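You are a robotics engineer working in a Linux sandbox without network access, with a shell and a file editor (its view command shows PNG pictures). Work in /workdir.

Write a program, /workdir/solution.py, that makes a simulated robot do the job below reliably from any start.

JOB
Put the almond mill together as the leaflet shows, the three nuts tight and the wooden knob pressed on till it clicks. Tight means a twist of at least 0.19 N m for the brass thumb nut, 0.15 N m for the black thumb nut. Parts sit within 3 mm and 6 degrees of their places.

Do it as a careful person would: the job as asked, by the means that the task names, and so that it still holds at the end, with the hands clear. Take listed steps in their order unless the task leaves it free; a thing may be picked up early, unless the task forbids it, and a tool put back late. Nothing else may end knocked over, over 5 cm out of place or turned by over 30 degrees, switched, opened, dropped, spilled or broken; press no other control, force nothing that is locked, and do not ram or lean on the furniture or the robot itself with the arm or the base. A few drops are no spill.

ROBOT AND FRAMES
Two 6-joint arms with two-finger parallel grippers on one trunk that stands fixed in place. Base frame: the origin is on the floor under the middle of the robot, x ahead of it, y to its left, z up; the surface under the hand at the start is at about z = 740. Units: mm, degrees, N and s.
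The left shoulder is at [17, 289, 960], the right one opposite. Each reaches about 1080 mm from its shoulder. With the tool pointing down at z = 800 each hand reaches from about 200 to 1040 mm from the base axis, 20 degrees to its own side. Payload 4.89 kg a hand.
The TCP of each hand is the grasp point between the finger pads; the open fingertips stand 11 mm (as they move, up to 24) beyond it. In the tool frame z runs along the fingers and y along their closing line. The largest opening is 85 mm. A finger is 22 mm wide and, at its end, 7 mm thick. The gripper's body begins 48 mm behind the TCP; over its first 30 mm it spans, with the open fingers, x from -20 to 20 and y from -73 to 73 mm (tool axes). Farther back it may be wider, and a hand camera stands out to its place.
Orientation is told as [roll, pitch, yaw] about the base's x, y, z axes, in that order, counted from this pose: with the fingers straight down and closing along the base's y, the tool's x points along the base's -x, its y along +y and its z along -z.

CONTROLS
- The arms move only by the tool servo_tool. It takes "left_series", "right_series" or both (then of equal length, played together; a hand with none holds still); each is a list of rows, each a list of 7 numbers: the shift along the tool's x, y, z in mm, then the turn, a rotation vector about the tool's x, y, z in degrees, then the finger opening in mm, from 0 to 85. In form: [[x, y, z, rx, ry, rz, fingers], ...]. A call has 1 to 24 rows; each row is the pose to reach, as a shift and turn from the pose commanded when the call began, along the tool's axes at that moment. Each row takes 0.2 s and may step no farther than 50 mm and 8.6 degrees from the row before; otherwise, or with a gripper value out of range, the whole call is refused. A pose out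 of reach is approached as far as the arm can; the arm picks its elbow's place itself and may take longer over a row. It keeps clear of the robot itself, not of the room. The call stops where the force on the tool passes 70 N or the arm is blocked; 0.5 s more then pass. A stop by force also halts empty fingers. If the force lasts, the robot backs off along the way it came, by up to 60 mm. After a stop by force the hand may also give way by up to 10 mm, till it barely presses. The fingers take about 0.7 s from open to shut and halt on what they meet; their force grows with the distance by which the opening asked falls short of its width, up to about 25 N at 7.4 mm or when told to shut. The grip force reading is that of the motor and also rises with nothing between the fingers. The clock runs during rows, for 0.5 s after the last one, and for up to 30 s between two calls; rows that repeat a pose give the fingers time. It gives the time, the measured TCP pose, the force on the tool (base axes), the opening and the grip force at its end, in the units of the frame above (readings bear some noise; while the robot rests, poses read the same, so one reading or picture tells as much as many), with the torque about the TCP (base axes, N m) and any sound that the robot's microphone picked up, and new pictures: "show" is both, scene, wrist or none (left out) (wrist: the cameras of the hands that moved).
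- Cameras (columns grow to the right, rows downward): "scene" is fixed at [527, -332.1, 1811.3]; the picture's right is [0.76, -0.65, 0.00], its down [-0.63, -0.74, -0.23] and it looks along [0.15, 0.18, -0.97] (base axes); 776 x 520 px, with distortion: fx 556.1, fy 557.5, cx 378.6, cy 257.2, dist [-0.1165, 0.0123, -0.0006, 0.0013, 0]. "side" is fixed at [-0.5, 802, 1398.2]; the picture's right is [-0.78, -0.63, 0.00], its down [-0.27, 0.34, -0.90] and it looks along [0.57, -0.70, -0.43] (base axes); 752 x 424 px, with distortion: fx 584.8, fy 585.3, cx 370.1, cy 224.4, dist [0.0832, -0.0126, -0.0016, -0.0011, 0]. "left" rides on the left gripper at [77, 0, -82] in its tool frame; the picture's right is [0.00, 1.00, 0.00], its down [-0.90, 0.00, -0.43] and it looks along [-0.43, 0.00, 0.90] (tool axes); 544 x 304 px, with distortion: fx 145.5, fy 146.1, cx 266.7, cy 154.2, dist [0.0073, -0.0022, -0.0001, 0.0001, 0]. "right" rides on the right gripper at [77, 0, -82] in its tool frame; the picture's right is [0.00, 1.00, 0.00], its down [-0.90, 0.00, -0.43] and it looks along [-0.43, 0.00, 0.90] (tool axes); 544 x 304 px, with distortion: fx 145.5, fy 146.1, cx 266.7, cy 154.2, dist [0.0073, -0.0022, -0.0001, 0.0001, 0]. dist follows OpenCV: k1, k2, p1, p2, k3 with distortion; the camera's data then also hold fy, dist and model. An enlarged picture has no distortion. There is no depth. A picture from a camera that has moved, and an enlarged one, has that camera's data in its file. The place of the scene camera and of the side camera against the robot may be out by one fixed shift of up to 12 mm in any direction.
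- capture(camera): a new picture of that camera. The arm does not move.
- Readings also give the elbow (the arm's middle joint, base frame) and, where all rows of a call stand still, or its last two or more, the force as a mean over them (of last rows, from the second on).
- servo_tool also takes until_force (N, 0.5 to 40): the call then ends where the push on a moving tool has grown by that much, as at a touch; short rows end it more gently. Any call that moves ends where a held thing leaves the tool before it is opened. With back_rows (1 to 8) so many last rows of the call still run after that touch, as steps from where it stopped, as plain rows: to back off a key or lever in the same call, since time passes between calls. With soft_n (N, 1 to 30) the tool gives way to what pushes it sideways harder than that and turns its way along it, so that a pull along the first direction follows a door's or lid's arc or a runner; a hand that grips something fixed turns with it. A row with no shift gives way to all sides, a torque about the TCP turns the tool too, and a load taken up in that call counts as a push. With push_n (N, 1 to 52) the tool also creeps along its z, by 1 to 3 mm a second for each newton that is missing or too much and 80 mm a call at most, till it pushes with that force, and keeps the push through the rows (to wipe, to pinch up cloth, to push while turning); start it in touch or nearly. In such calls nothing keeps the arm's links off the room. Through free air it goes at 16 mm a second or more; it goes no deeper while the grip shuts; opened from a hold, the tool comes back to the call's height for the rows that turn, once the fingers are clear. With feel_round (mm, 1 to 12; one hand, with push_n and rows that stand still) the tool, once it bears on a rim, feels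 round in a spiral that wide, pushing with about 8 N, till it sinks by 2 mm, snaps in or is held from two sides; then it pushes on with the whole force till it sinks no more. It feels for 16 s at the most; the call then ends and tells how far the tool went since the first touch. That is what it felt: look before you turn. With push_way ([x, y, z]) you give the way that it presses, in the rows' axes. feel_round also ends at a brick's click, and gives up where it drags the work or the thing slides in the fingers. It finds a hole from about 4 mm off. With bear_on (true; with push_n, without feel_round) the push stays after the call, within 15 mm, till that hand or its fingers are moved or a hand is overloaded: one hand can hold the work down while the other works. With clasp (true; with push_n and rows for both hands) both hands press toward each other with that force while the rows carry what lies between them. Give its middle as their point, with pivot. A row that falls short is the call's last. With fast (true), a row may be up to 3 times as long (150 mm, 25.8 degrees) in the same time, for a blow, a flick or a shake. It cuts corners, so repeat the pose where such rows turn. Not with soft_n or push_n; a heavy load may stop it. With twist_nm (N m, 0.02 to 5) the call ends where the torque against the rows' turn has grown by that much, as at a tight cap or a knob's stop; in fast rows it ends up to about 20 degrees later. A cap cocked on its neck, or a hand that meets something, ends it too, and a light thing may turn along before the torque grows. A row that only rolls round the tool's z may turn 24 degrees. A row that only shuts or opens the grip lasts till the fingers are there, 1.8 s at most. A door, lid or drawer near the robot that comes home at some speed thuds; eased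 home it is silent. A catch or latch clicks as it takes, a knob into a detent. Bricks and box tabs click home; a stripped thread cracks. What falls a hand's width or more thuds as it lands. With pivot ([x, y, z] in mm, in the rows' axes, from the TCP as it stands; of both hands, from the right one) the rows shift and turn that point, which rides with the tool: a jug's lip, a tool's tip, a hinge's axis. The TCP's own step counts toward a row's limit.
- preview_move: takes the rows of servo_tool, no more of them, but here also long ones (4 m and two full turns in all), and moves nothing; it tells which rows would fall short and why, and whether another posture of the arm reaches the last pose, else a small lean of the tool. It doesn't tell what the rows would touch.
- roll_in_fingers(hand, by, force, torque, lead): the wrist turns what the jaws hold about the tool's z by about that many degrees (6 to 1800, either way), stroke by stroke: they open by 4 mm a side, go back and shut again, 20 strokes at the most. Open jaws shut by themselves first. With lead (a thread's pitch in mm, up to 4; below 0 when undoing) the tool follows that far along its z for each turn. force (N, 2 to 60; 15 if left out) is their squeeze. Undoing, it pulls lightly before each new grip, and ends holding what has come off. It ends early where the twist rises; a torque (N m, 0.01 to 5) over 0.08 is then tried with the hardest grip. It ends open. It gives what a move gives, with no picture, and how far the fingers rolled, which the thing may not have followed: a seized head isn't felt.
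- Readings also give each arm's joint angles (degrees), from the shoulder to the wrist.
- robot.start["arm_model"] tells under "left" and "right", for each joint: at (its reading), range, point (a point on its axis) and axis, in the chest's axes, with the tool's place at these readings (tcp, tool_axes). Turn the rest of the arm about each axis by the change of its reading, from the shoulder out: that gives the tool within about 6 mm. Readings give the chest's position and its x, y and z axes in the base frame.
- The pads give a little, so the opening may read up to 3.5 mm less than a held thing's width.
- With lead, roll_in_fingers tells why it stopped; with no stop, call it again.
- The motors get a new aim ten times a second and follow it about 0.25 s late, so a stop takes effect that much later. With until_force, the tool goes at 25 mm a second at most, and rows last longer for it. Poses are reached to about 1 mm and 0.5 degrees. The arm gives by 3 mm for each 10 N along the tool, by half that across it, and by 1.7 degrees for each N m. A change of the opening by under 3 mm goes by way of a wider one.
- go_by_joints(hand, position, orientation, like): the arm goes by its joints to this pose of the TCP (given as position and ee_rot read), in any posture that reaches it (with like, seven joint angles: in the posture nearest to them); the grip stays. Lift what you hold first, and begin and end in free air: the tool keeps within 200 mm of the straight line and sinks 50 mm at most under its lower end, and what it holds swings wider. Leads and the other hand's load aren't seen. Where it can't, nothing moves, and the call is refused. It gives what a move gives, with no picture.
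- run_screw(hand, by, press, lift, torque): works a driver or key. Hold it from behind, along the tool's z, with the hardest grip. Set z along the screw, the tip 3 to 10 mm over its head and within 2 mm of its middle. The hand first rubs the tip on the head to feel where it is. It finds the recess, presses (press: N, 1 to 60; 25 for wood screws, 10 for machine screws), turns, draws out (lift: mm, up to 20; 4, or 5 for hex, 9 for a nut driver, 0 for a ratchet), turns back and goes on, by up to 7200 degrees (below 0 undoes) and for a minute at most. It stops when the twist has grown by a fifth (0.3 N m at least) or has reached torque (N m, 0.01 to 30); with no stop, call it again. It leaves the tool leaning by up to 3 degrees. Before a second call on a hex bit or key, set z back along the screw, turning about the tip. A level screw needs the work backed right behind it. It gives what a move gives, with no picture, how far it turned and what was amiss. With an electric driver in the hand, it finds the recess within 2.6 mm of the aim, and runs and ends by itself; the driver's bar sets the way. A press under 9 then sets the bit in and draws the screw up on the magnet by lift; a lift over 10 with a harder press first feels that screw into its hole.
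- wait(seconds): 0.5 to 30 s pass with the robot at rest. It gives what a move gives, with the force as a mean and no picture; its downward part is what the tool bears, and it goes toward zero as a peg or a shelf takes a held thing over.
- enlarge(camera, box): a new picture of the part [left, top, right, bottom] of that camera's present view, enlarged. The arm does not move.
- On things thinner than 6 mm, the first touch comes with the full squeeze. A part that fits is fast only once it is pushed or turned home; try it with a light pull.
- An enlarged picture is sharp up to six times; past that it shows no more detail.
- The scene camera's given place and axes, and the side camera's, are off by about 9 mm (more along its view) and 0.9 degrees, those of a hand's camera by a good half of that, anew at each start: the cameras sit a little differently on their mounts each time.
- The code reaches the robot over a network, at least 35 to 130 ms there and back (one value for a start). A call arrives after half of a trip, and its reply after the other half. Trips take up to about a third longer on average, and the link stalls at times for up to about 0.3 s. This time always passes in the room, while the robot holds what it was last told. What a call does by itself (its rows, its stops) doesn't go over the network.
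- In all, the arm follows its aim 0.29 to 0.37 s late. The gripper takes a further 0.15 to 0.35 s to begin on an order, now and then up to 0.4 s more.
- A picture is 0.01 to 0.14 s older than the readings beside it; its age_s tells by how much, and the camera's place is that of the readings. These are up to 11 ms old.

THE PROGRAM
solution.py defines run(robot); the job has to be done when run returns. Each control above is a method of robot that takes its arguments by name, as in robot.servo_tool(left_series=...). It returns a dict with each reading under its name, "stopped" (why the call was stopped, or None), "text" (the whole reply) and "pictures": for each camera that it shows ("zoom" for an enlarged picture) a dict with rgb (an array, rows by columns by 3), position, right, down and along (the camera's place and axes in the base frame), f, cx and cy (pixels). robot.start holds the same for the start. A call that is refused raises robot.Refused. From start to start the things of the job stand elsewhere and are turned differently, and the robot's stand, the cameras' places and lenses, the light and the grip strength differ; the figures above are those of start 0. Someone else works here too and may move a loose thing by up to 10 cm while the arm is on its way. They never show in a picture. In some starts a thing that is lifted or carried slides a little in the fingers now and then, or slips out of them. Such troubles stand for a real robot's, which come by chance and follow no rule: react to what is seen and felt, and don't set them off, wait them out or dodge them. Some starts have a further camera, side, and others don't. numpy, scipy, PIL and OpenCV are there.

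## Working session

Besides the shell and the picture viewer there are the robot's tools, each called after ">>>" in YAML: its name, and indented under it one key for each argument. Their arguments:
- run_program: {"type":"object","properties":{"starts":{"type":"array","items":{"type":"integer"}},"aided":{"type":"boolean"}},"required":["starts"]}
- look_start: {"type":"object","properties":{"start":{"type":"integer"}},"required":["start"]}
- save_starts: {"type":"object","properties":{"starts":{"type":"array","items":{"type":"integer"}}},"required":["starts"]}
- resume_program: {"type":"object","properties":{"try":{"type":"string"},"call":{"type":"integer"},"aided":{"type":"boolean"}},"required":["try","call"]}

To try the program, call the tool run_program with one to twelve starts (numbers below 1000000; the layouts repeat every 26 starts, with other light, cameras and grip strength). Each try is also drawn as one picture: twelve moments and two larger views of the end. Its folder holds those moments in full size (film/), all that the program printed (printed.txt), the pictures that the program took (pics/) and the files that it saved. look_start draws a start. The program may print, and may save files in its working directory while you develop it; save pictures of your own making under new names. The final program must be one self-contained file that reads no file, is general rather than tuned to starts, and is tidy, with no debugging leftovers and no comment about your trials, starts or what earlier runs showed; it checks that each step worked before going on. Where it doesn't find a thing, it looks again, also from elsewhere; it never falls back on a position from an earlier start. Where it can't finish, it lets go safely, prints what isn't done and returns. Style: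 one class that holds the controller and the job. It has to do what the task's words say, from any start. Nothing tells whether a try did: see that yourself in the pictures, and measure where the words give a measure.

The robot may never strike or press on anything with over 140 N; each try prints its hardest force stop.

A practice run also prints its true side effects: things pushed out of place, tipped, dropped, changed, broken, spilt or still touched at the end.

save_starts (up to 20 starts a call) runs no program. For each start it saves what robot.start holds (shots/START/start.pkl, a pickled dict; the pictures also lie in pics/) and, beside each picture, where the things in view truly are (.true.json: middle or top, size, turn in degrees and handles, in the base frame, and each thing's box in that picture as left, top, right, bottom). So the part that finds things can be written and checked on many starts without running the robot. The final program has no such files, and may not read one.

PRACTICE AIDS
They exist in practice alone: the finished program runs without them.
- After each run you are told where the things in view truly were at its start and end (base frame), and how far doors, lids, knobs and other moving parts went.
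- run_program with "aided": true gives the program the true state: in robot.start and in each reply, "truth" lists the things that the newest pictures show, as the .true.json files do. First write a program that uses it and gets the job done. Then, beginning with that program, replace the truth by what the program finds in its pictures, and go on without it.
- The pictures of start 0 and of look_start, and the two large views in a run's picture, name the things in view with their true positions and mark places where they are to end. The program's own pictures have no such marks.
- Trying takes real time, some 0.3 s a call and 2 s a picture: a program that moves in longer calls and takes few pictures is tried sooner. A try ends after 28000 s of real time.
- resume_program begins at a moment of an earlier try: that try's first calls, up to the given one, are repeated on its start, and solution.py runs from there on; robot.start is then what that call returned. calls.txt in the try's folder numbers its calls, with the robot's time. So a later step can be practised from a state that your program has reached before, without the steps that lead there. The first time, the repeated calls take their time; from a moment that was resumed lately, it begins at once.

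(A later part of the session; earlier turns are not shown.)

```bash
cd /workdir/dev; sed -n 1,340p src/g_job.py
```

```text
    # ------------------------------------------------------------ bringing parts

    def movable(self):
        return [t for t in self.things if t.seat is None and not among(t.kind, (BLOCK, SPINDLE))]

    def blockers(self, cost, keep):
        """As few loose parts as must go for cost(things to ignore) to be finite. None if that would not help."""
        blockers = [t for t in self.movable() if t is not keep]
        if cost(blockers) == np.inf:
            return None
        for thing in sorted(blockers, key=lambda t: -t.kind.form.radius):
            rest = [t for t in blockers if t is not thing]
            blockers = rest if cost(rest) < np.inf else blockers
        return blockers

    def free_up(self, thing):
        """Sets aside the parts that keep the fingers from the thing or, if there are none, the thing itself."""
        blockers = self.blockers(partial(self.picking, thing), thing)
        if blockers is None:
            thing.cramped = True
            blockers = self.blockers(partial(self.picking, thing), thing)
        for other in blockers or ():
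            self.set_aside(other)
        if thing.cramped or not blockers:
            self.set_aside(thing)

    def fetch(self, thing, goals, place_cost, hands=SIDES):
        """Takes the thing in a grip that suits one of the goals, making room or setting it down elsewhere if need be."""
        for _ in range(6):
            plan = self.plan(thing, goals, place_cost, hands)
            if plan is None:
                self.free_up(thing)
            elif self.take(thing, plan):
                return plan
        raise Trouble(f"no way to take the {thing.kind.name}")

    def room_at(self, points, ignore):
        """How far each point is from the nearest thing."""
        return np.min([gap(solid, apply(inv(thing.pose), points)) for thing in [*self.room, *self.strangers, *self.things]
                       if not among(thing, ignore) for solid in thing.kind.form.solids], axis=0)

    def from_edge(self, points):
        return -apply(inv(self.front_edge), points)[..., 0]

    def free_spots(self, thing):
        """A few places on the bench with room all round, best in the reach of both hands, the best first."""
        spots = lattice(np.arange(380, 860, 25), np.arange(-450, 260, 25), [self.table_height() + 4])
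        reserved = [gap(BODY_AND_LANE, apply(inv(at), spots)) for at in [self.body.pose, *self.track]]
        room = np.min([self.room_at(spots, [thing]), self.from_edge(spots) - 30, *reserved], axis=0) - thing.kind.form.radius
        cost = length(spots - thing.pose[:3, 3]) / 8 + length(spots[:, :2] - [560, -40]) / 8 - np.minimum(room, 80)
        for hand in SIDES:
            cost += 60 * (self.posture(hand, [shift(*spot + 70 * UP) @ DOWN for spot in spots]).reach < 3)
        cost += 100 * (length(spots - thing.pose[:3, 3]) < 40)
        chosen = []
        for k in np.argsort(cost):
            if room[k] > 15 and len(chosen) < 4 and all(length(spots[k] - spot) > 90 for spot in chosen):
                chosen.append(spots[k] - [0, 0, 4])
        return chosen

    @staticmethod
    def resting(kind, rest, spot):
        """The poses in which a part can lie on the spot in this way."""
        centred = shift(*apply(rest, kind.form.middle)[:2] * -1) @ rest
        return [pose(spot, yaw) @ centred @ spin(a) for yaw in range(0, 360, 30)
                for a in range(0, 360, 15 if kind.grip_x is None and not stands(rest) else 360)]

    def set_aside(self, thing):
        """Moves a part to a free spot, as near to upright as one grip can bring it."""
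        thing.cramped = thing.cramped or self.picking(thing) == np.inf
        for rest, spot in product(thing.kind.rests, self.free_spots(thing)):
            for _ in range(3):
                plan = self.plan(thing, self.resting(thing.kind, rest, spot), self.lowering_cost(thing, 50))
                if plan is None:
                    break
                if self.take(thing, plan):
                    return self.put_down(plan.hand, plan.goal)
        raise Trouble(f"no way to move the {thing.kind.name}")

    def put_back(self, hand):
        """Sets what the hand holds down on a free spot."""
        thing = self.load[hand]
        cost = self.lowering_cost(thing, 50)
        for rest, spot in product(thing.kind.rests, self.free_spots(thing)):
            least, goal = min(((cost(hand, at, inv(thing.held)) + length(untwist(inv(thing.pose) @ at)[3:]) / 60, at)
                               for at in self.resting(thing.kind, rest, spot)), key=lambda pair: pair[0])
            if least < np.inf:
                return self.put_down(hand, goal)
        raise Trouble(f"no place to set the {thing.kind.name} down")

    def holding(self, hand, at):
        """The tool pose that holds the load at this pose."""
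        return at @ inv(self.load[hand].held)

    def put_down(self, hand, goal):
        self.travel(hand, self.holding(hand, raised(goal, 45)))
        self.check_hold(hand)
        self.line(hand, self.holding(hand, raised(goal, 8)))
        self.touch(hand, self.holding(hand, raised(goal, -2)), 4, 3)
        thing = self.load[hand]
        self.let_go(hand, 50)
        thing.pose, thing.cramped = goal, False

    def loose(self, kind):
        """The loose part of this kind that is easiest to bring to the body."""
        found = self.on_bench(kind) or self.search_for(kind)
        return min(found, key=lambda t: (len(found) > 1 and self.picking(t) == np.inf,
                                         length((t.pose - self.body.pose)[:3, 3]) - 1000 * t.pose[2, 2]))

    def built(self, kind):
        return next(t for t in self.things if t.kind is kind and t.seat is not None)

    def hold_over(self, hand, seat, lift):
        """Carries the load to lift mm over its seat and takes fresh bearings there."""
        self.travel(hand, self.holding(hand, raised(self.body.pose @ seat, lift)))
        self.find_mill(hand)
        self.check_hold(hand)
        self.tare(hand)

    def bring(self, kind, seat, lift, upright=False):
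        """Fetches a part and holds it over its seat. Returns the hand and the seat, turned as it suits."""
        thing = self.loose(kind)
        goals = [self.body.pose @ seat @ spin(a) for a in range(0, 360, kind.turns or 15)]
        plan = self.fetch(thing, goals, self.lowering_cost(thing, lift, upright))
        seat = inv(self.body.pose) @ plan.goal
        self.hold_over(plan.hand, seat, lift)
        return plan.hand, seat

    # ------------------------------------------------------------ feeling parts into place

    def tare(self, hand):
        self.call("wait", seconds=0.5)
        self.free_force[hand] = self.force(hand)

    def aim(self, hand, goal, point=(0, 0, 0), back=UP):
        """Brings a point of the tool to its place, as exactly as the joints resolve across the way back."""
        self.line(hand, shift(*3 * back) @ goal)
        for k in range(4):
            miss = apply(goal, point) - apply(self.tool(hand), point)
            if k and length(np.cross(miss, back)) < 0.3:
                break
            self.line(hand, shift(*miss + 2 * (k % 2) * back) @ self.tool(hand))

    def probe(self, hand, step):
        """Moves the tool by so little that it cannot press hard, and returns the push that it then meets."""
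        goal = shift(*step) @ self.tool(hand)
        self.play(hand, self.between(hand, [self.tool(hand), goal], 3) + [goal] * 2)
        return (self.free_force[hand] - self.force(hand)) @ unit(step)

    def to_go(self, hand, at, back=UP):
        """How far the load still is from this pose, along the way back."""
        return (self.load[hand].pose - at)[:3, 3] @ back

    def advance(self, hand, at, short, back=UP):
        """Moves the load straight on until it is short mm from this pose."""
        for _ in range(4):
            way = self.to_go(hand, at, back) - short
            if way < 2 or not self.touch(hand, shift(*-way * back) @ self.tool(hand), 6):
                return
            if (self.force(hand) - self.free_force[hand]) @ back > 5:
                break
        raise Trouble(f"the {self.load[hand].kind.name} met something")

    def feel_past(self, hand, at, catch, turns=(), back=UP):
        """Eases the load past a rim that lies catch mm before its place, and returns that place as it was felt."""
        thing = self.load[hand]
        across = unit(np.cross(back, [0.6, 0.8, 0] if back[2] else UP))
        ring = [np.cos(a) * across + np.sin(a) * np.cross(back, across) for a in np.radians([0, 180, 60, 240, 120, 300])]
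        tries = [np.zeros(6), *([0, 0, 0, 0, 0, a] for a in turns), *([*r * d, 0, 0, 0] for r in (0.9, 1.8) for d in ring)]
        self.advance(hand, at, catch + 6, back)
        steers = 3
        while tries:
            change = tries.pop(0)
            tried = nudged(at, change)
            self.aim(hand, self.holding(hand, shift(*(catch + 2.5) * back) @ tried), thing.held[:3, 3], back)
            step = self.to_go(hand, at, back) - catch + 1.6
            for _ in range(4):
                if self.probe(hand, -step * back) > 4.2:
                    break
                if self.to_go(hand, at, back) < catch - 2.8:
                    return tried
                step = 2.0
            sideways = np.cross(back, np.cross(self.force(hand) - self.free_force[hand], back))
            self.say("  caught", thing.kind.name, self.n, catch, np.array(change, float), round(self.to_go(hand, at, back), 1), self.force(hand) - self.free_force[hand], self.true_off(thing, at))  # DEV
            if steers and length(sideways) > 1.5:
                steers -= 1
                tries.insert(0, np.add(change, [*unit(sideways), 0, 0, 0]))
            self.line(hand, shift(*7 * back) @ self.tool(hand))
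            self.check_hold(hand)
        raise Trouble(f"the {thing.kind.name} does not go on")

    def press_home(self, hand, at, back=UP, push=2.0):
        """Takes the load the last of the way and makes sure that it bears on its seat with this push."""
        self.advance(hand, at, 3, back)
        step = self.to_go(hand, at, back) + 1.0
        for _ in range(2 + round(push / 2)):
            if self.probe(hand, -step * back) > push:
                break
            step = 1.4
        if not -2 - push / 2 < self.to_go(hand, at, back) < 2:
            raise Trouble(f"the {self.load[hand].kind.name} does not reach its seat")

    def settle(self, thing, seat):
        """Counts the thing as part of the mill, at this pose on the body."""
        thing.seat, thing.pose, thing.margin = seat, self.body.pose @ seat, 1.0
        thing.stage = thing.stage or self.stage

    def check_seated(self, hand, thing):
        """Looks whether the part is in its place, and notes how it is turned."""
        view, kind = self.look_at(hand, thing, 8), thing.kind
        at = self.fit_on_level(view, thing, 3, 15 if kind.turns == 90 else 0).pose
        fit = refine(view, self.edges(view, thing, at), partial(in_space, at), [1, 1, 1, 1, 1, 1 if kind.turns else 0], (6, 4, 2.5, 2))
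        off = untwist(inv(thing.pose) @ fit.pose)
        self.say("  seen", kind.name, off, round(fit.support, 2), fit.count, self.true_off(thing, thing.pose))  # DEV
        if fit.support < 0.35 or abs(off[2]) > 2.5:
            raise Trouble(f"the {kind.name} is not in its place")
        if kind.turns == 90:
            self.settle(thing, thing.seat @ spin(off[5]))

    def lower_onto(self, kind, seat, entry, catches, turns=()):
        """Lowers a part onto its seat. It is clear entry mm above that, and could catch at the heights given."""
        hand, seat = self.bring(kind, seat, entry + 25)
        thing, at = self.load[hand], self.body.pose @ seat
        self.line(hand, self.holding(hand, raised(at, entry + 6)))
        for catch in catches:
            at = self.feel_past(hand, at, catch, turns if catch == catches[-1] else ())
        self.press_home(hand, at)
        self.let_go(hand, entry + 35)
        self.settle(thing, seat @ spin(untwist(inv(self.body.pose @ seat) @ at)[5]))
        return hand, thing

    def stack(self, kind, seat, entry, catches, turns=()):
        thing = self.left_on_mill(kind, seat, entry)
        off = thing and untwist(inv(self.body.pose @ seat) @ thing.pose)
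        if thing and abs(off[2]) < 2:
            self.settle(thing, seat @ spin(off[5]))
        else:
            self.check_seated(*self.lower_onto(kind, seat, entry, catches, turns))

    # ------------------------------------------------------------ the drawer

    def drawer_cost(self, drawer, ignore=()):
        """A place_cost for bringing the drawer down before its slot and sliding it half in."""
        def cost(hand, goal, grip):
            stroke = [goal @ shift(x, 0, z) @ grip for x, z in ((-91, 60), (-91, 30), (-91, 2), (-65, 2), (-36, 2))]
            if self.posture(hand, stroke).room.min() < 0:
                return np.inf
            load = Rec(kind=DRAWER, held=inv(grip))
            return (crowding(self.gaps(hand, stroke, release_opening(DRAWER.width), ignore=[drawer, *ignore]))
                    + crowding(self.gaps(hand, stroke, DRAWER.width, load, ignore=[drawer, self.body, *ignore]))
                    + 1.5 * (grip[0, 0] < 0))
        return cost

    def slide_mill(self, suits):
        """Slides the body away from what stands before its slot, to where suits(things to ignore) is finite."""
        def way_cost(way):
            swept = np.vstack([footprint + k * way for k in np.linspace(0.2, 1, 5)])
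            if self.room_at(swept, [body, *self.movable()]).min() < 5 or self.from_edge(swept).min() < 40:
                return np.inf
            self.move_body(shift(*way - 15 * unit(way)) @ start)
            least = suits(self.movable())
            self.move_body(start)
            return least + length(way) / 30

        def grip_cost(choice):
            hand, tool = choice
            stroke = [shift(*k * way + h * UP) @ tool for k in (0, 0.5, 1) for h in (0, 60, 130)]
            return (crowding(self.gaps(hand, stroke, FULL_OPENING, ignore=[body]))
                    + self.pick_cost(hand, body, inv(start) @ tool))

        body, start = self.body, self.body.pose
        footprint = apply(start, lattice(span(85, 17), span(60, 15), [3]))
        ways = [(start @ spin(a))[:3, 1] * d for a in (0, 30, -30) for d in range(40, 220, 20)]
        way = cheapest(ways, way_cost, "no place for the mill with room before its slot")
        self.track = [shift(*k * way) @ start for k in (0.5, 1)]
        for thing in self.movable():
            points = apply(thing.pose, thing.kind.form.skin)
            if min(cdist(footprint + k * way, points).min() for k in (0.5, 1)) < 22:
                self.set_aside(thing)
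        self.track = []
        socket = apply(start, [0, 0, BODY.floor + finger_tip(BODY.width)])
        tools = [pointing(socket, bearing(way) + a) for a in (90, -90, 65, -65, 115, -115)]
        hand, tool = cheapest(product(SIDES, tools), grip_cost, "no way to take hold of the mill body")
        self.park(self.other(hand))
        self.travel(hand, raised(tool, 130), self.open_for(body, inv(start) @ tool))
        self.find_mill(hand)
        self.close_on(hand, body, body.pose @ inv(start) @ tool, 130 * UP, BODY.width)
        self.touch(hand, shift(*way) @ self.tool(hand), 35)
        self.exits[hand] = [self.tool(hand)[:3, 3] + 130 * UP]
        self.let_go(hand, 130)
        self.move_body(pose([*body.pose[:2, 3], start[2, 3]], bearing(start[:3, 0])))
        self.find_body()

    def make_room_for(self, drawer):
        def cost(ignore):
            home, sliding = self.body.pose @ DRAWER_SEAT, self.drawer_cost(drawer, ignore)
            return min(sliding(hand, home, grip.at) for hand in SIDES for grip in grips)

        grips = self.grips(make_thing(DRAWER, self.body.pose @ DRAWER_SEAT))[:6]
        if self.blockers(cost, drawer) is None:
            self.slide_mill(cost)
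        for thing in self.blockers(cost, drawer) or ():
            self.set_aside(thing)

    def slide_drawer_in(self):
        drawer = self.loose(DRAWER)
        self.make_room_for(drawer)
        hand = self.fetch(drawer, [self.body.pose @ DRAWER_SEAT], self.drawer_cost(drawer)).hand
        self.hold_over(hand, DRAWER_SEAT @ shift(-91), 60)
        at = self.body.pose @ DRAWER_SEAT @ shift(z=3.1)
        back = -at[:3, 0]
        self.line(hand, self.holding(hand, at @ shift(-91, 0, 45)))
        self.advance(hand, at @ shift(-91), 0)
        self.exits[hand].insert(0, self.tool(hand)[:3, 3])
        at = self.feel_past(hand, at, 83.3, back=back)
        self.advance(hand, at, 36, back)
        self.probe(hand, -2 * UP)
        self.let_go(hand, 55)
        self.exits[hand] = []
        self.settle(drawer, DRAWER_SEAT @ shift(-36))

    def find_drawer(self, hand):
        """Looks at how far the drawer stands out of its slot."""
        drawer = self.built(DRAWER)
        self.find_mill(hand)
        view, at = self.look_at(hand, drawer, 8), drawer.pose
        fit = match(view, self.edges(view, drawer, at), [at], span(8, 0.5)[:, None] * at[:3, 0], 0.5,
                    in_space, [2, 0.7, 0.5, 0.3, 1, 1])
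        if fit.support < 0.4:
            raise Trouble("the flour drawer is not in its slot")
        self.settle(drawer, inv(self.body.pose) @ fit.pose)
        self.say("  drawer", untwist(inv(DRAWER_SEAT) @ drawer.seat), fit.support)  # DEV
        return -(inv(DRAWER_SEAT) @ drawer.seat)[0, 3]

    def shut_drawer(self):
        """Takes the drawer by its knob and eases it home."""
        def cost(choice):
            hand, grip = choice
            stroke = [drawer.pose @ shift(z=45) @ grip, drawer.pose @ grip, self.body.pose @ DRAWER_SEAT @ grip]
            return (crowding(self.gaps(hand, stroke, 30, ignore=[drawer])) + 3 * (1 + grip[2, 2])
                    + length((stroke[0] - self.tool(hand))[:3, 3]) / 300 + 0.5 * (grip[0, 0] > 0))
```

```bash
cd /workdir/dev; sed -n 340,680p src/g_job.py; cat harness.py x6.py mk.sh ed.py
```

```text
                    + length((stroke[0] - self.tool(hand))[:3, 3]) / 300 + 0.5 * (grip[0, 0] > 0))

        drawer = self.built(DRAWER)
        grips = [pointing((-22, 0, 20.8), around, sign * tilt) @ shift(z=8 - finger_tip(DRAWER_KNOB))
                 for tilt in (0, 15, 30, 45) for around, sign in ((0, 1), (180, -1))]
        hand, grip = cheapest(product(SIDES, grips), cost, "no way to reach the drawer's knob")
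        self.park(self.other(hand))
        self.travel(hand, raised(drawer.pose @ grip, 45), 30)
        self.find_drawer(hand)
        self.close_on(hand, drawer, drawer.pose @ grip, 45 * UP, DRAWER_KNOB)
        self.tare(hand)
        home = self.body.pose @ DRAWER_SEAT
        self.press_home(hand, home, -home[:3, 0], 7.5)
        self.let_go(hand, 45)
        self.settle(drawer, DRAWER_SEAT)
        if self.find_drawer(hand) > 1.8:
            raise Trouble("the flour drawer is not shut")

    def fit_drawer(self):
        drawer = self.left_on_mill(DRAWER, DRAWER_SEAT, 45, np.array([0.0, -1.0, 0.0]))
        if drawer:
            self.settle(drawer, inv(self.body.pose) @ drawer.pose)
        else:
            self.slide_drawer_in()
        self.shut_drawer()

    # ------------------------------------------------------------ the nuts

    def start_nut(self, hand, seat, entry, thread):
        """Slips the nut over its stud as far as the thread, and centres the open fingers round it."""
        nut, at = self.load[hand], self.body.pose @ seat
        self.line(hand, self.holding(hand, raised(at, entry + 6)))
        self.press_home(hand, raised(self.feel_past(hand, at, entry), thread))
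        self.let_go(hand, 3)
        self.settle(nut, seat)
        self.aim(hand, self.nut_grip(nut, bearing(-self.tool(hand)[:3, 0]), thread))
        return nut

    def reach_round(self, hand, nut, height=0.0):
        """Brings the open fingers round a nut that is height mm up its stud."""
        grip = self.nut_grip(nut, self.posture(hand, [self.nut_grip(nut, 0)]).heading[0], height)
        self.travel(hand, raised(grip, 45), nut.kind.width + 10)
        if self.touch(hand, grip, 6):
            raise Trouble(f"the fingers do not get round the {nut.kind.name}")

    @staticmethod
    def nut_grip(nut, yaw, height=0.0):
        return pointing(apply(nut.pose, [0, 0, height + nut.kind.floor + finger_tip(nut.kind.width)]), yaw)

    def tighten(self, hand, nut, torque):
        """Runs the nut down in long strokes of the wrist, then pulls it up to the torque."""
        width = nut.kind.width
        for _ in range(12):
            self.roll(hand, self.posture(hand, [self.tool(hand)]).roll[0] - STROKE / 2)
            self.set_fingers(hand, width - 6)
            if abs(self.width(hand) - width) > 3:
                raise Trouble(f"the {nut.kind.name} is not between the fingers")
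            feed = np.clip((self.tool(hand) - self.nut_grip(nut, 0))[2, 3], 0, PITCH * STROKE / 360)
            if self.roll(hand, STROKE, feed, twist_nm=0.08)["stopped"]:
                reply = self.call("roll_in_fingers", hand=hand, by=200, torque=torque, lead=PITCH)
                if "torque asked" in (reply["stopped"] or ""):
                    self.opening[hand] = self.width(hand)
                    return
            self.set_fingers(hand, width + 8)
        raise Trouble(f"the {nut.kind.name} does not get tight")

    def nut_on_stud(self, kind, seat):
        """A nut that is on its stud already, with how far up; else None and 0."""
        nut = self.left_on_mill(kind, seat, 10)
        height = nut and (inv(self.body.pose @ seat) @ nut.pose)[2, 3]
        if not nut or height > 8.5:
            return None, 0.0
        self.settle(nut, seat)
        return nut, max(height, 0.0)

    def fit_brass_nut(self, post):
        seat = shift(post, 0, 152)
        nut, height = self.nut_on_stud(BRASS_NUT, seat)
        if nut:
            turning = self.lowering_cost(nut, 40)
            hand = cheapest(SIDES, lambda h: turning(h, self.nut_grip(nut, 0), shift()) - SIDES[h] * nut.pose[1, 3] / 1000,
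                            "no hand reaches the brass thumb nut")
            self.park(self.other(hand))
            self.reach_round(hand, nut, height)
        else:
            hand, seat = self.bring(BRASS_NUT, seat, 36, upright=True)
            nut = self.start_nut(hand, seat, 11, 6)
        self.tighten(hand, nut, BRASS_TORQUE)
        self.line(hand, raised(self.tool(hand), 45))
        self.find_mill(hand)
        self.check_seated(hand, nut)

    # ------------------------------------------------------------ crank, black nut and knob

    def plan_steadying(self, at, hands=SIDES):
        """The best way to hold the far end of the crank at this pose while the other hand turns the black nut."""
        def cost(choice):
            hand, grip = choice
            turner, hub = self.other(hand), apply(at, [0, 0, 38])
            stroke = [at @ grip @ shift(z=-d) for d in (0, 25, 50)]
            own = crowding(self.gaps(hand, stroke, 36, ignore=[t for t in self.things if t.kind is CRANK]))
            if own == np.inf:
                return own
            heading = self.posture(turner, [pointing(hub, 0)]).heading[0]
            sweep = [pointing(hub + h * UP, heading + a) for a in span(160, 20) for h in (0, 30)]
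            mill = [t for t in self.things if t.seat is not None]
            return own + crowding(self.gaps(turner, sweep, 38, ignore=mill, beside=stroke[0])) + 3 * (1 + grip[2, 2])

        grips = [pointing((74, 0, 3.7), around, sign * tilt) @ shift(z=12 - finger_tip(CRANK.width))
                 for tilt in (55, 65, 75) for around, sign in ((0, -1), (180, 1))]
        return min((Rec(cost=cost(c), hand=c[0], grip=c[1]) for c in product(hands, grips)), key=lambda p: p.cost)

    def fit_crank(self):
        square_end = self.built(SPINDLE).seat @ shift(z=123.5)
        seats = sorted((square_end @ spin(a) for a in range(0, 360, 90)),
                       key=lambda s: abs(wrap(bearing(s[:3, 0]) - CRANK_BEARING)))
        self.placing = [(CRANK.form, seat) for seat in seats]
        if among(CRANK, self.missing()):
            hand, crank = self.look_over(apply(self.body.pose @ square_end, [0, 0, 40])), make_thing(CRANK, shift())
            self.settle(crank, seats[0])
            self.things.append(crank)
            try:
                self.find_crank(hand, 190)
                return
            except Trouble:
                self.things.pop()
        seat = next((s for s in seats if self.plan_steadying(self.body.pose @ s).cost < np.inf), None)
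        if seat is None:
            raise Trouble("no hand could steady the crank")
        hand, _ = self.lower_onto(CRANK, seat, 20, [19, 6.8], turns=(10, -10, 20, -20, 30, -30))
        self.find_crank(hand, 20)

    def set_crank(self, angle):
        self.settle(self.built(CRANK), pose((0, 0, self.built(CRANK).seat[2, 3]), angle))
        for knob in (t for t in self.mill() if t.kind is KNOB):
            self.settle(knob, self.built(CRANK).seat @ KNOB_ON_CRANK)

    def find_crank(self, hand, turn):
        """Looks at how the crank is turned, and returns its pose as it droops and leans with the spindle."""
        def drooping(x):
            return crank.pose @ spin(x[0]) @ pose((14, 0, 0), pitch=x[1]) @ shift(-14)

        crank = self.built(CRANK)
        view = self.look(hand, np.vstack([apply(drooping((a, 0)), CRANK.form.skin) for a in span(turn, 30)]), 12)
        shifts = level_shifts(2.4, 0.8)
        droops = [0, 1.5] if any(t.kind is BLACK_NUT for t in self.mill()) else np.arange(0, 15, 2)
        at, _ = max((search(view, self.edges(view, crank, drooping((around, np.mean(droops)))),
                            [drooping(x) for x in lattice(around + span(10, 1), droops)], shifts, 0.8)
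                     for around in span(turn - 10, 20)), key=lambda pair: pair[1])
        fit = match(view, self.edges(view, crank, at), [at @ pose(pitch=a, yaw=b) for a, b in lattice(span(2, 1), span(1, 1))],
                    lattice(span(1.8, 0.6), span(1.8, 0.6), span(0.6, 0.6)), 0.6, in_space, [1, 1, 0.5, 1, 2, 2])
        self.say("  crank", untwist(inv(crank.pose) @ fit.pose), round(fit.support, 2), fit.count, self.true_off(crank, fit.pose))  # DEV
        if fit.support < 0.45:
            self.stage = crank.stage
            raise Trouble("the crank is not on the spindle")
        self.set_crank(bearing((inv(self.body.pose) @ fit.pose)[:3, 0]))
        return fit.pose

    def steady_crank(self, helper, grip, drooping):
        """Takes hold of the crank's far end and lifts it level."""
        crank, tool = self.built(CRANK), drooping @ grip
        self.travel(helper, tool @ shift(z=-50), 36)
        crank.pose = drooping
        self.close_on(helper, crank, tool, -50 * tool[:3, 2], CRANK.width)
        self.line(helper, self.holding(helper, self.body.pose @ crank.seat), 3)

    def fit_black_nut(self):
        """One hand holds the crank level, so that the spindle cannot turn, while the other screws the nut on."""
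        seat = shift(z=180.4)
        nut, height = self.nut_on_stud(BLACK_NUT, seat)
        steady = self.plan_steadying(self.built(CRANK).pose)
        if steady.cost == np.inf:
            raise Trouble("no hand could steady the crank")
        hand, helper = self.other(steady.hand), steady.hand
        if nut:
            self.park(helper)
            self.travel(hand, self.nut_grip(nut, 0, 70), 40)
            self.steady_crank(helper, steady.grip, self.find_crank(hand, 20))
            self.reach_round(hand, nut, height)
        else:
            nut = self.loose(BLACK_NUT)
            goals = [self.body.pose @ seat @ spin(a) for a in range(0, 360, 15)]
            seat = inv(self.body.pose) @ self.fetch(nut, goals, self.lowering_cost(nut, 37, upright=True), [hand]).goal
            self.hold_over(hand, seat, 70)
            self.steady_crank(helper, steady.grip, self.find_crank(hand, 20))
            self.hold_over(hand, seat, 37)
            self.start_nut(hand, seat, 12.2, 7.3)
        self.tighten(hand, nut, BLACK_TORQUE)
        self.line(hand, raised(self.tool(hand), 45))
        self.let_go(helper, 0)
        self.line(helper, self.tool(helper) @ shift(z=-50))
        self.park(helper)
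        self.find_mill(hand)
        self.check_seated(hand, nut)

    def turn_crank(self):
        """Turns the crank, by the black nut, to where the leaflet shows it."""
        nut = self.built(BLACK_NUT)
        hand = self.look_over(nut.pose[:3, 3])
        for _ in range(4):
            self.find_crank(hand, 30)
            turn = wrap(CRANK_BEARING - bearing(self.built(CRANK).seat[:3, 0]))
            if abs(turn) < 3:
                return
            turn = np.clip(turn, -140, 140)
            self.reach_round(hand, nut)
            self.set_fingers(hand, nut.kind.width - 6)
            stuck = self.roll(hand, -turn, twist_nm=0.1)["stopped"]
            self.set_fingers(hand, nut.kind.width + 10)
            self.line(hand, raised(self.tool(hand), 70))
            if stuck:
                break
            self.set_crank(bearing(self.built(CRANK).seat[:3, 0]) + turn)
        raise Trouble("the crank does not turn to its place")

    def fit_knob(self):
        seat = self.built(CRANK).seat @ KNOB_ON_CRANK
        knob, self.heard = self.left_on_mill(KNOB, seat, 17), ""
        if knob is None:
            hand, seat = self.bring(KNOB, seat, 42)
            knob, at = self.load[hand], self.body.pose @ seat
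            at[:3, 3] = (self.find_crank(hand, 20) @ KNOB_ON_CRANK)[:3, 3]
            self.line(hand, self.holding(hand, raised(at, 23)))
            at = self.feel_past(hand, at, 16.6)
            self.advance(hand, at, 6)
            for _ in range(7):
                if self.heard or self.probe(hand, -2 * UP) > 13:
                    break
            self.let_go(hand, 60)
        self.settle(knob, self.built(CRANK).seat @ KNOB_ON_CRANK)
        if not self.heard:
            self.thumb_home(knob)
        hand = self.look_over(apply(knob.pose, KNOB.form.middle))
        self.find_crank(hand, 20)
        self.check_seated(hand, knob)

    def thumb_home(self, knob):
        """Presses on the knob's top with the shut fingers."""
        hand = self.look_over(apply(knob.pose, KNOB.form.middle))
        top = apply(knob.pose, [0, 0, KNOB.form.hi[2] + finger_tip(0)])
        tool = pointing(top, self.posture(hand, [pointing(top, 0)]).heading[0])
        self.travel(hand, raised(tool, 30), 0)
        self.touch(hand, raised(tool, -12), 22, 2)
        self.line(hand, raised(tool, 30))

    # ------------------------------------------------------------ the whole job

    def steps(self):
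        """The leaflet's steps in their order."""
        def cone():
            self.stack(CONE, self.built(SPINDLE).seat @ shift(z=19.2), 124, [104, 18],
                       turns=[sign * angle for angle in range(5, 45, 5) for sign in (1, -1)])

        return [
            ("finding the parts", lambda: None),
            ("the drawer", self.fit_drawer),
            ("the lower bush", lambda: self.stack(BUSH, shift(z=47.5), 8, [7.3])),
            ("the spindle", lambda: self.stack(SPINDLE, pose((0, 0, 49.5), CRANK_BEARING), 15, [14])),
            ("the cone", cone),
            ("the ring", lambda: self.stack(RING, shift(z=55.5), 137, [5])),
            ("the hopper", lambda: self.stack(HOPPER, shift(z=77.5), 115, [7.5])),
            ("the bridge", lambda: self.stack(BRIDGE, shift(z=144), 49, [18])),
            ("the first brass nut", lambda: self.fit_brass_nut(POST)),
            ("the second brass nut", lambda: self.fit_brass_nut(-POST)),
            ("the upper bush", lambda: self.stack(BUSH, shift(z=144), 49, [28.3, 7.3])),
            ("the red collar", lambda: self.stack(COLLAR, shift(z=161), 32, [11.3])),
            ("the crank", self.fit_crank),
            ("the black nut", self.fit_black_nut),
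            ("turning the crank", self.turn_crank),
            ("the knob", self.fit_knob),
            ("turning the crank back", self.turn_crank),
        ]

    def back_out(self, hand):
        """Takes a hand out of the work the way it came. It lets go of what is part of the mill or sticks there."""
        thing = self.load[hand]
        if thing and thing.seat is not None:
            self.let_go(hand, 0)
        elif not thing and self.width(hand) > self.opening[hand] + 1:
            self.set_fingers(hand, min(self.width(hand) + 8, FULL_OPENING))
        while self.exits[hand]:
            goal = shift(*self.exits[hand].pop(0) - self.tool(hand)[:3, 3]) @ self.tool(hand)
            if length((goal - self.tool(hand))[:3, 3]) > 3 and self.touch(hand, goal, 10, 20) and self.load[hand]:
                self.let_go(hand, 60)
                self.exits[hand] = []

    def withdraw(self):
        """Backs both hands out of the work, sets down what they hold and parks them."""
        for hand in sorted(SIDES, key=lambda h: -self.tool(h)[2, 3]):
            self.back_out(hand)
        for hand in sorted(SIDES, key=lambda h: bool(self.load[h])):
            if self.load[hand]:
                self.put_back(hand)
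            self.park(hand)

    def leave(self):
        """Ends with empty hands, clear of the work."""
        for _ in range(3):
            try:
                return self.withdraw()
            except (Trouble, self.robot.Refused) as trouble:
                print(f"While leaving: {trouble}")
                for hand in SIDES:
                    if self.load[hand]:
                        self.touch(hand, raised(self.tool(hand), self.table_height() - self.tool(hand)[2, 3]), 3)
                        self.let_go(hand, 60)

    def run(self):
        steps = self.steps()
        troubles, unsure = [0] * len(steps), self.body is None
        while self.stage < len(steps) and max(troubles) < ATTEMPTS:
            stage = self.stage
            try:
                if unsure:
                    self.withdraw()
                    self.survey()
                unsure = False
                steps[stage][1]()
                self.say("done", steps[stage][0], self.n, round(self.readings["clock"]))  # DEV
                self.stage, self.placing = stage + 1, []
            except (Trouble, self.robot.Refused) as trouble:
                print(f"Trouble with {steps[stage][0]}: {trouble}")
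                self.say("  at", self.n, self.where())  # DEV
                troubles[stage] += 1
                unsure = True
            if self.stop_here():  # DEV
                return  # DEV
        self.leave()
        undone = [name for name, _ in steps[self.stage:]]
        print("Not done: " + ", ".join(undone) if undone else "The mill is put together.")


# ================================================================ DEV
import sys, pickle, os, time, glob, traceback, json
np.set_printoptions(suppress=True, precision=2, linewidth=170)
KINDS = {k.name: k for k in (BODY, DRAWER, BUSH, SPINDLE, CONE, RING, HOPPER, BRIDGE, BRASS_NUT, COLLAR, CRANK, BLACK_NUT, KNOB, BLOCK, LEAFLET)}
def truth_pose(t):
    k = KINDS[t['name']]; at = pose([*t['centre'][:2], t['foot_top_z'][0]], t['yaw'])
    if k is DRAWER: at = at @ spin(90) @ shift(-28.5)
    if k is CRANK: at = at @ shift(-38.1)
    return at
class Pk(pickle.Pickler):
    def persistent_id(s, o):
        return o.name if isinstance(o, Rec) and getattr(o, 'name', None) in KINDS and hasattr(o, 'creases') else None
class Up(pickle.Unpickler):
    def persistent_load(s, n): return KINDS[n]
_refine = refine
DBG = Rec(n=0, job=None)
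def overlay(view, edges, at, name, note=''):
    im = view.rgb[..., ::-1].astype(np.uint8).copy()
    if len(edges.points):
        for q in edge_pixels(view, edges, at)[0]: cv2.circle(im, tuple(np.int32(np.clip(q * 16, -1e6, 1e6))), 9, (0, 0, 255), -1, cv2.LINE_AA, 4)
    cv2.putText(im, note, (2, 12), 0, .42, (255, 255, 0)); os.makedirs('fit', exist_ok=True); cv2.imwrite(f'fit/{name}.jpg', im)
_match = match
def report(view, edges, f):
    if DBG.job is not None and not getattr(DBG, 'quiet', False):
        DBG.n += 1; who = '/'.join(x.name for x in traceback.extract_stack()[-4:-2])
        note = f'{DBG.job.n}.{DBG.n} {who} sup {f.support:.2f} n {f.count}'
        overlay(view, edges, f.pose, f'{DBG.job.n:03d}_{DBG.n}', note); DBG.job.log('  fit', note, f.x, '->', f.pose[:3, 3], round(bearing(f.pose[:3, 0]), 1))
    return f
def refine(view, edges, *a, **k):
    return report(view, edges, _refine(view, edges, *a, **k))
def match(view, edges, *a):
    DBG.quiet = True; f = _match(view, edges, *a); DBG.quiet = False
    return report(view, edges, f)
class Dev(MillJob):
    def __init__(s, robot):
        DBG.job = s; s.logf = open('log.txt', 'w'); os.makedirs('ck', exist_ok=True)
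        if 'arm_model' in robot.start and robot.start.get('clock', 0) == 0:
            MillJob.__init__(s, robot); s.n = 0; s.resumed = False
        else:
            cands = []
            for t, c in RESUME:
                st = Up(open(f'/workdir/runs/{t}/ck/{c}.pkl', 'rb')).load()
                cands.append((abs(st['readings']['clock'] - robot.start.get('clock', st['readings']['clock'])) + sum(length(np.subtract(st['readings'][h + '_position'], robot.start.get(h + '_position', st['readings'][h + '_position']))) for h in SIDES), len(cands), st))
            s.__dict__.update(min(cands)[2]); s.robot = robot; s.resumed = True; s.readings.update(robot.start)
    def log(s, *a):
        print(*a, file=s.logf, flush=True)
    def say(s, *a):
        if not str(a[0]).startswith(globals().get('QUIET', ('done', '  seen', '  crank', '  drawer', '  caught'))): print(*a)
        s.log(*a)
    def save(s):
        st = {k: v for k, v in s.__dict__.items() if k not in ('robot', 'logf')}; st['readings'] = {k: v for k, v in s.readings.items() if k != 'pictures'}
        Pk(open(f'ck/{s.n}.pkl', 'wb')).dump(st)
    def call(s, control, **a):
        s.save(); r = MillJob.call(s, control, **a); s.n += 1; DBG.n = 0
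        who = '/'.join(f.name for f in traceback.extract_stack()[:-1] if f.name not in ('play', 'line', '<module>', 'run', 'call', '_run_module_as_main', '_run_code', 'look_at'))[-60:]
        hs = [h for h in SIDES if h + '_series' in a or a.get('hand') == h]
        o = {k: v for k, v in a.items() if not k.endswith('series') and k not in ('box', 'hand', 'camera')}
        txt = [l for l in r['text'].split('\n') if not l.startswith(('left', 'right', 'clock', 'chest', 'hardest press', 'picture', 'truth'))] if hs or control == 'wait' else ''
        s.last = (f"{s.n} t{s.readings['clock']:.0f} {who} {control if control != 'servo_tool' else ''} {o or ''} " + ' '.join(
            f"{h[0].upper()} {r[h + '_position']} {r[h + '_ee_rot']} F{r[h + '_contact_force']} T{r[h + '_wrist_torque']} w{r[h + '_width']}" for h in hs) + f" {r['stopped'] or ''} {' | '.join(txt)[:400]}")
        s.log(s.last); return r
    def seed(s):
        s.things = [make_thing(KINDS[t['name']], truth_pose(t)) for t in s.readings['truth'] if t['name'] in KINDS]
        s.body = [t for t in s.things if t.kind is BODY][0]; s.body.margin = 0.7; s.body.seat = shift()
    def true_off(s, thing, at):
        c = [t for t in s.readings.get('truth') or [] if t['name'] == thing.kind.name]
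        if not c: return ''
        t = min(c, key=lambda t: length((truth_pose(t) - at)[:3, 3])); d = (truth_pose(t) - at)[:3, 3]
        return f"T{d} yaw {wrap(bearing(truth_pose(t)[:3, 0]) - bearing(at[:3, 0]), thing.kind.turns or 1):.0f} tilt {t['tilt']}"
    def true_hold(s, hand): return s.true_off(s.load[hand], s.load[hand].pose)
    wh = []
    def where(s): s.wh = s.wh + [s.stage]; return '/'.join(f.name for f in traceback.extract_tb(sys.exc_info()[2])[1:])
    def stop_here(s):
        s.save(); return s.stage >= globals().get('STOP', 99) or s.wh.count(s.stage) >= globals().get('MOST', 3)
    def first(s, kind):
        return [t for t in s.things if t.kind is kind and t.seat is None][0]
    def show(s, *kinds):
        for t in s.readings.get('truth') or []:
            if any(t['name'] == k.name for k in kinds):
                rel = inv(s.body.pose) @ truth_pose(t); s.say('   T', t['name'], rel[:3, 3], 'yaw', round(bearing(rel[:3, 0])), 'tilt', t['tilt'])
RESUME=[]
def run(robot):
    s=Dev(robot)
    try: s.run()
    except Exception: s.say(traceback.format_exc()[-900:])
    s.save(); print('calls',s.n,'clock',round(s.readings['clock']))
#!/bin/bash
# mk.sh EXP : solution.py = src + harness + EXP
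cd /workdir/dev; cat src/[a-y]_*.py harness.py "$1" > ../solution.py; python3 -c "import ast;ast.parse(open('../solution.py').read())"
def sub(path, old, new):
    s = open(path).read()
    assert s.count(old) == 1, (path, old, s.count(old))
    open(path, 'w').write(s.replace(old, new))
def between(path, start, end, new):
    s = open(path).read()
    a = s.index(start); b = s.index(end, a) if end else len(s)
    open(path, 'w').write(s[:a] + new + s[b:])
A,B,C,D,E,F,G=('/workdir/dev/src/'+n+'.py' for n in 'a_geo b_parts c_vision d_survey e_ctrl f_find g_job'.split());H='/workdir/dev/harness.py'
```

```bash
cd /workdir/runs; ls | tail -12; ls 020_start27; cat 020_start27/printed.txt | head -40; grep -n "^1[3-9][0-9] \|^2[0-9][0-9] " 020_start27/log.txt | cut -c1-220 | sed -n 8,30p
```

```text
019_start15
019_start16
019_start3
019_start7
020_start26
020_start27
020_start28
020_start30
020_start31
020_start32
020_start34
020_start42
calls.txt
ck
film
film.png
fit
log.txt
pics
printed.txt
solution.py
survey ['mill body'] []
Trouble with the cone: the grinding cone left the fingers
  at 144 cone/stack/lower_onto/bring/hold_over/travel/play/check_load
survey [] []
Trouble with the cone: the grinding cone is not where it was
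  at 157 cone/stack/lower_onto/bring/fetch/free_up/set_aside/take/find_loose
survey ['grinding cone'] []
  left on mill grinding cone [-0.54  1.74 -3.76 -0.3  -0.4  -5.59] 0.53 113
Trouble with the cone: the grinding cone is not where it was
  at 172 cone/stack/lower_onto/bring/fetch/take/find_loose
calls 172 clock 304
227:137 t239 cone/stack/lower_onto/bring/fetch/take/travel   L [778.4, 68.8, 814.6] [0.0, 45.2, -152.0] F[-0.8, 0.4, 0.0] T[0.01, -0.02, -0.01] w44.4  
228:138 t239 cone/stack/lower_onto/bring/fetch/take/find_loose/look enlarge    
231:139 t241 cone/stack/lower_onto/bring/fetch/take/close_on   L [780.1, 66.5, 793.4] [0.1, 45.1, -144.6] F[-0.3, 0.6, -0.1] T[0.04, 0.01, 0.0] w44.4  
232:140 t242 cone/stack/lower_onto/bring/fetch/take/close_on/touch  {'until_force': 8} L [780.4, 68.2, 767.0] [0.1, 45.1, -144.6] F[-0.5, -0.9, 0.5] T[0.01, -0.01, 0.02] w44.4  
233:141 t244 cone/stack/lower_onto/bring/fetch/take/close_on/set_fingers   L [780.4, 68.3, 767.3] [0.2, 44.8, -144.6] F[0.1, 0.2, 0.3] T[0.03, -0.02, -0.01] w31.1  
234:142 t246 cone/stack/lower_onto/bring/fetch/take   L [780.3, 68.3, 802.3] [0.1, 44.7, -144.6] F[0.0, 0.8, -1.5] T[-0.02, -0.01, 0.01] w31.1  
235:143 t246 cone/stack/lower_onto/bring/fetch/take/check_hold/look enlarge    
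240:144 t248 cone/stack/lower_onto/bring/hold_over/travel   L [696.1, -86.3, 919.9] [-1.2, 43.1, -171.5] F[0.4, 0.8, -0.7] T[-0.06, 0.04, -0.04] w0.0 stopped in row 8 (left hand): the held thing left the tool; the comman
242:145 t253 withdraw/park/travel   L [377.8, 190.7, 1024.6] [9.2, -6.6, -44.6] F[-0.2, -0.3, 0.1] T[-0.01, 0.0, 0.0] w0.0  
243:146 t255 withdraw/park/travel   L [271.5, 288.9, 1060.5] [-0.4, 0.0, 0.2] F[0.3, 0.1, -0.2] T[-0.02, -0.01, 0.01] w0.0  
244:147 t255 survey/chart_bench enlarge    
245:148 t255 survey/chart_bench enlarge    
246:149 t255 survey/chart_bench enlarge    
247:150 t255 survey/chart_bench enlarge    
248:151 t255 survey/chart_bench enlarge    
249:152 t255 survey/chart_bench enlarge    
250:153 t255 survey/chart_bench enlarge    
251:154 t255 survey/chart_bench enlarge    
252:155 t255 survey/chart_bench enlarge    
254:156 t276 e/stack/lower_onto/bring/fetch/free_up/set_aside/take/travel   L [792.7, 335.6, 826.7] [0.4, 0.2, -10.2] F[0.0, 0.5, -0.5] T[0.04, 0.04, 0.01] w44.0  
255:157 t276 ower_onto/bring/fetch/free_up/set_aside/take/find_loose/look enlarge    
259:158 t280 withdraw/park/travel   L [269.5, 294.1, 1060.2] [-0.2, -0.3, -0.2] F[0.1, 0.4, 1.1] T[0.03, 0.0, 0.01] w44.0  
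260:159 t280 survey/chart_bench enlarge    
```

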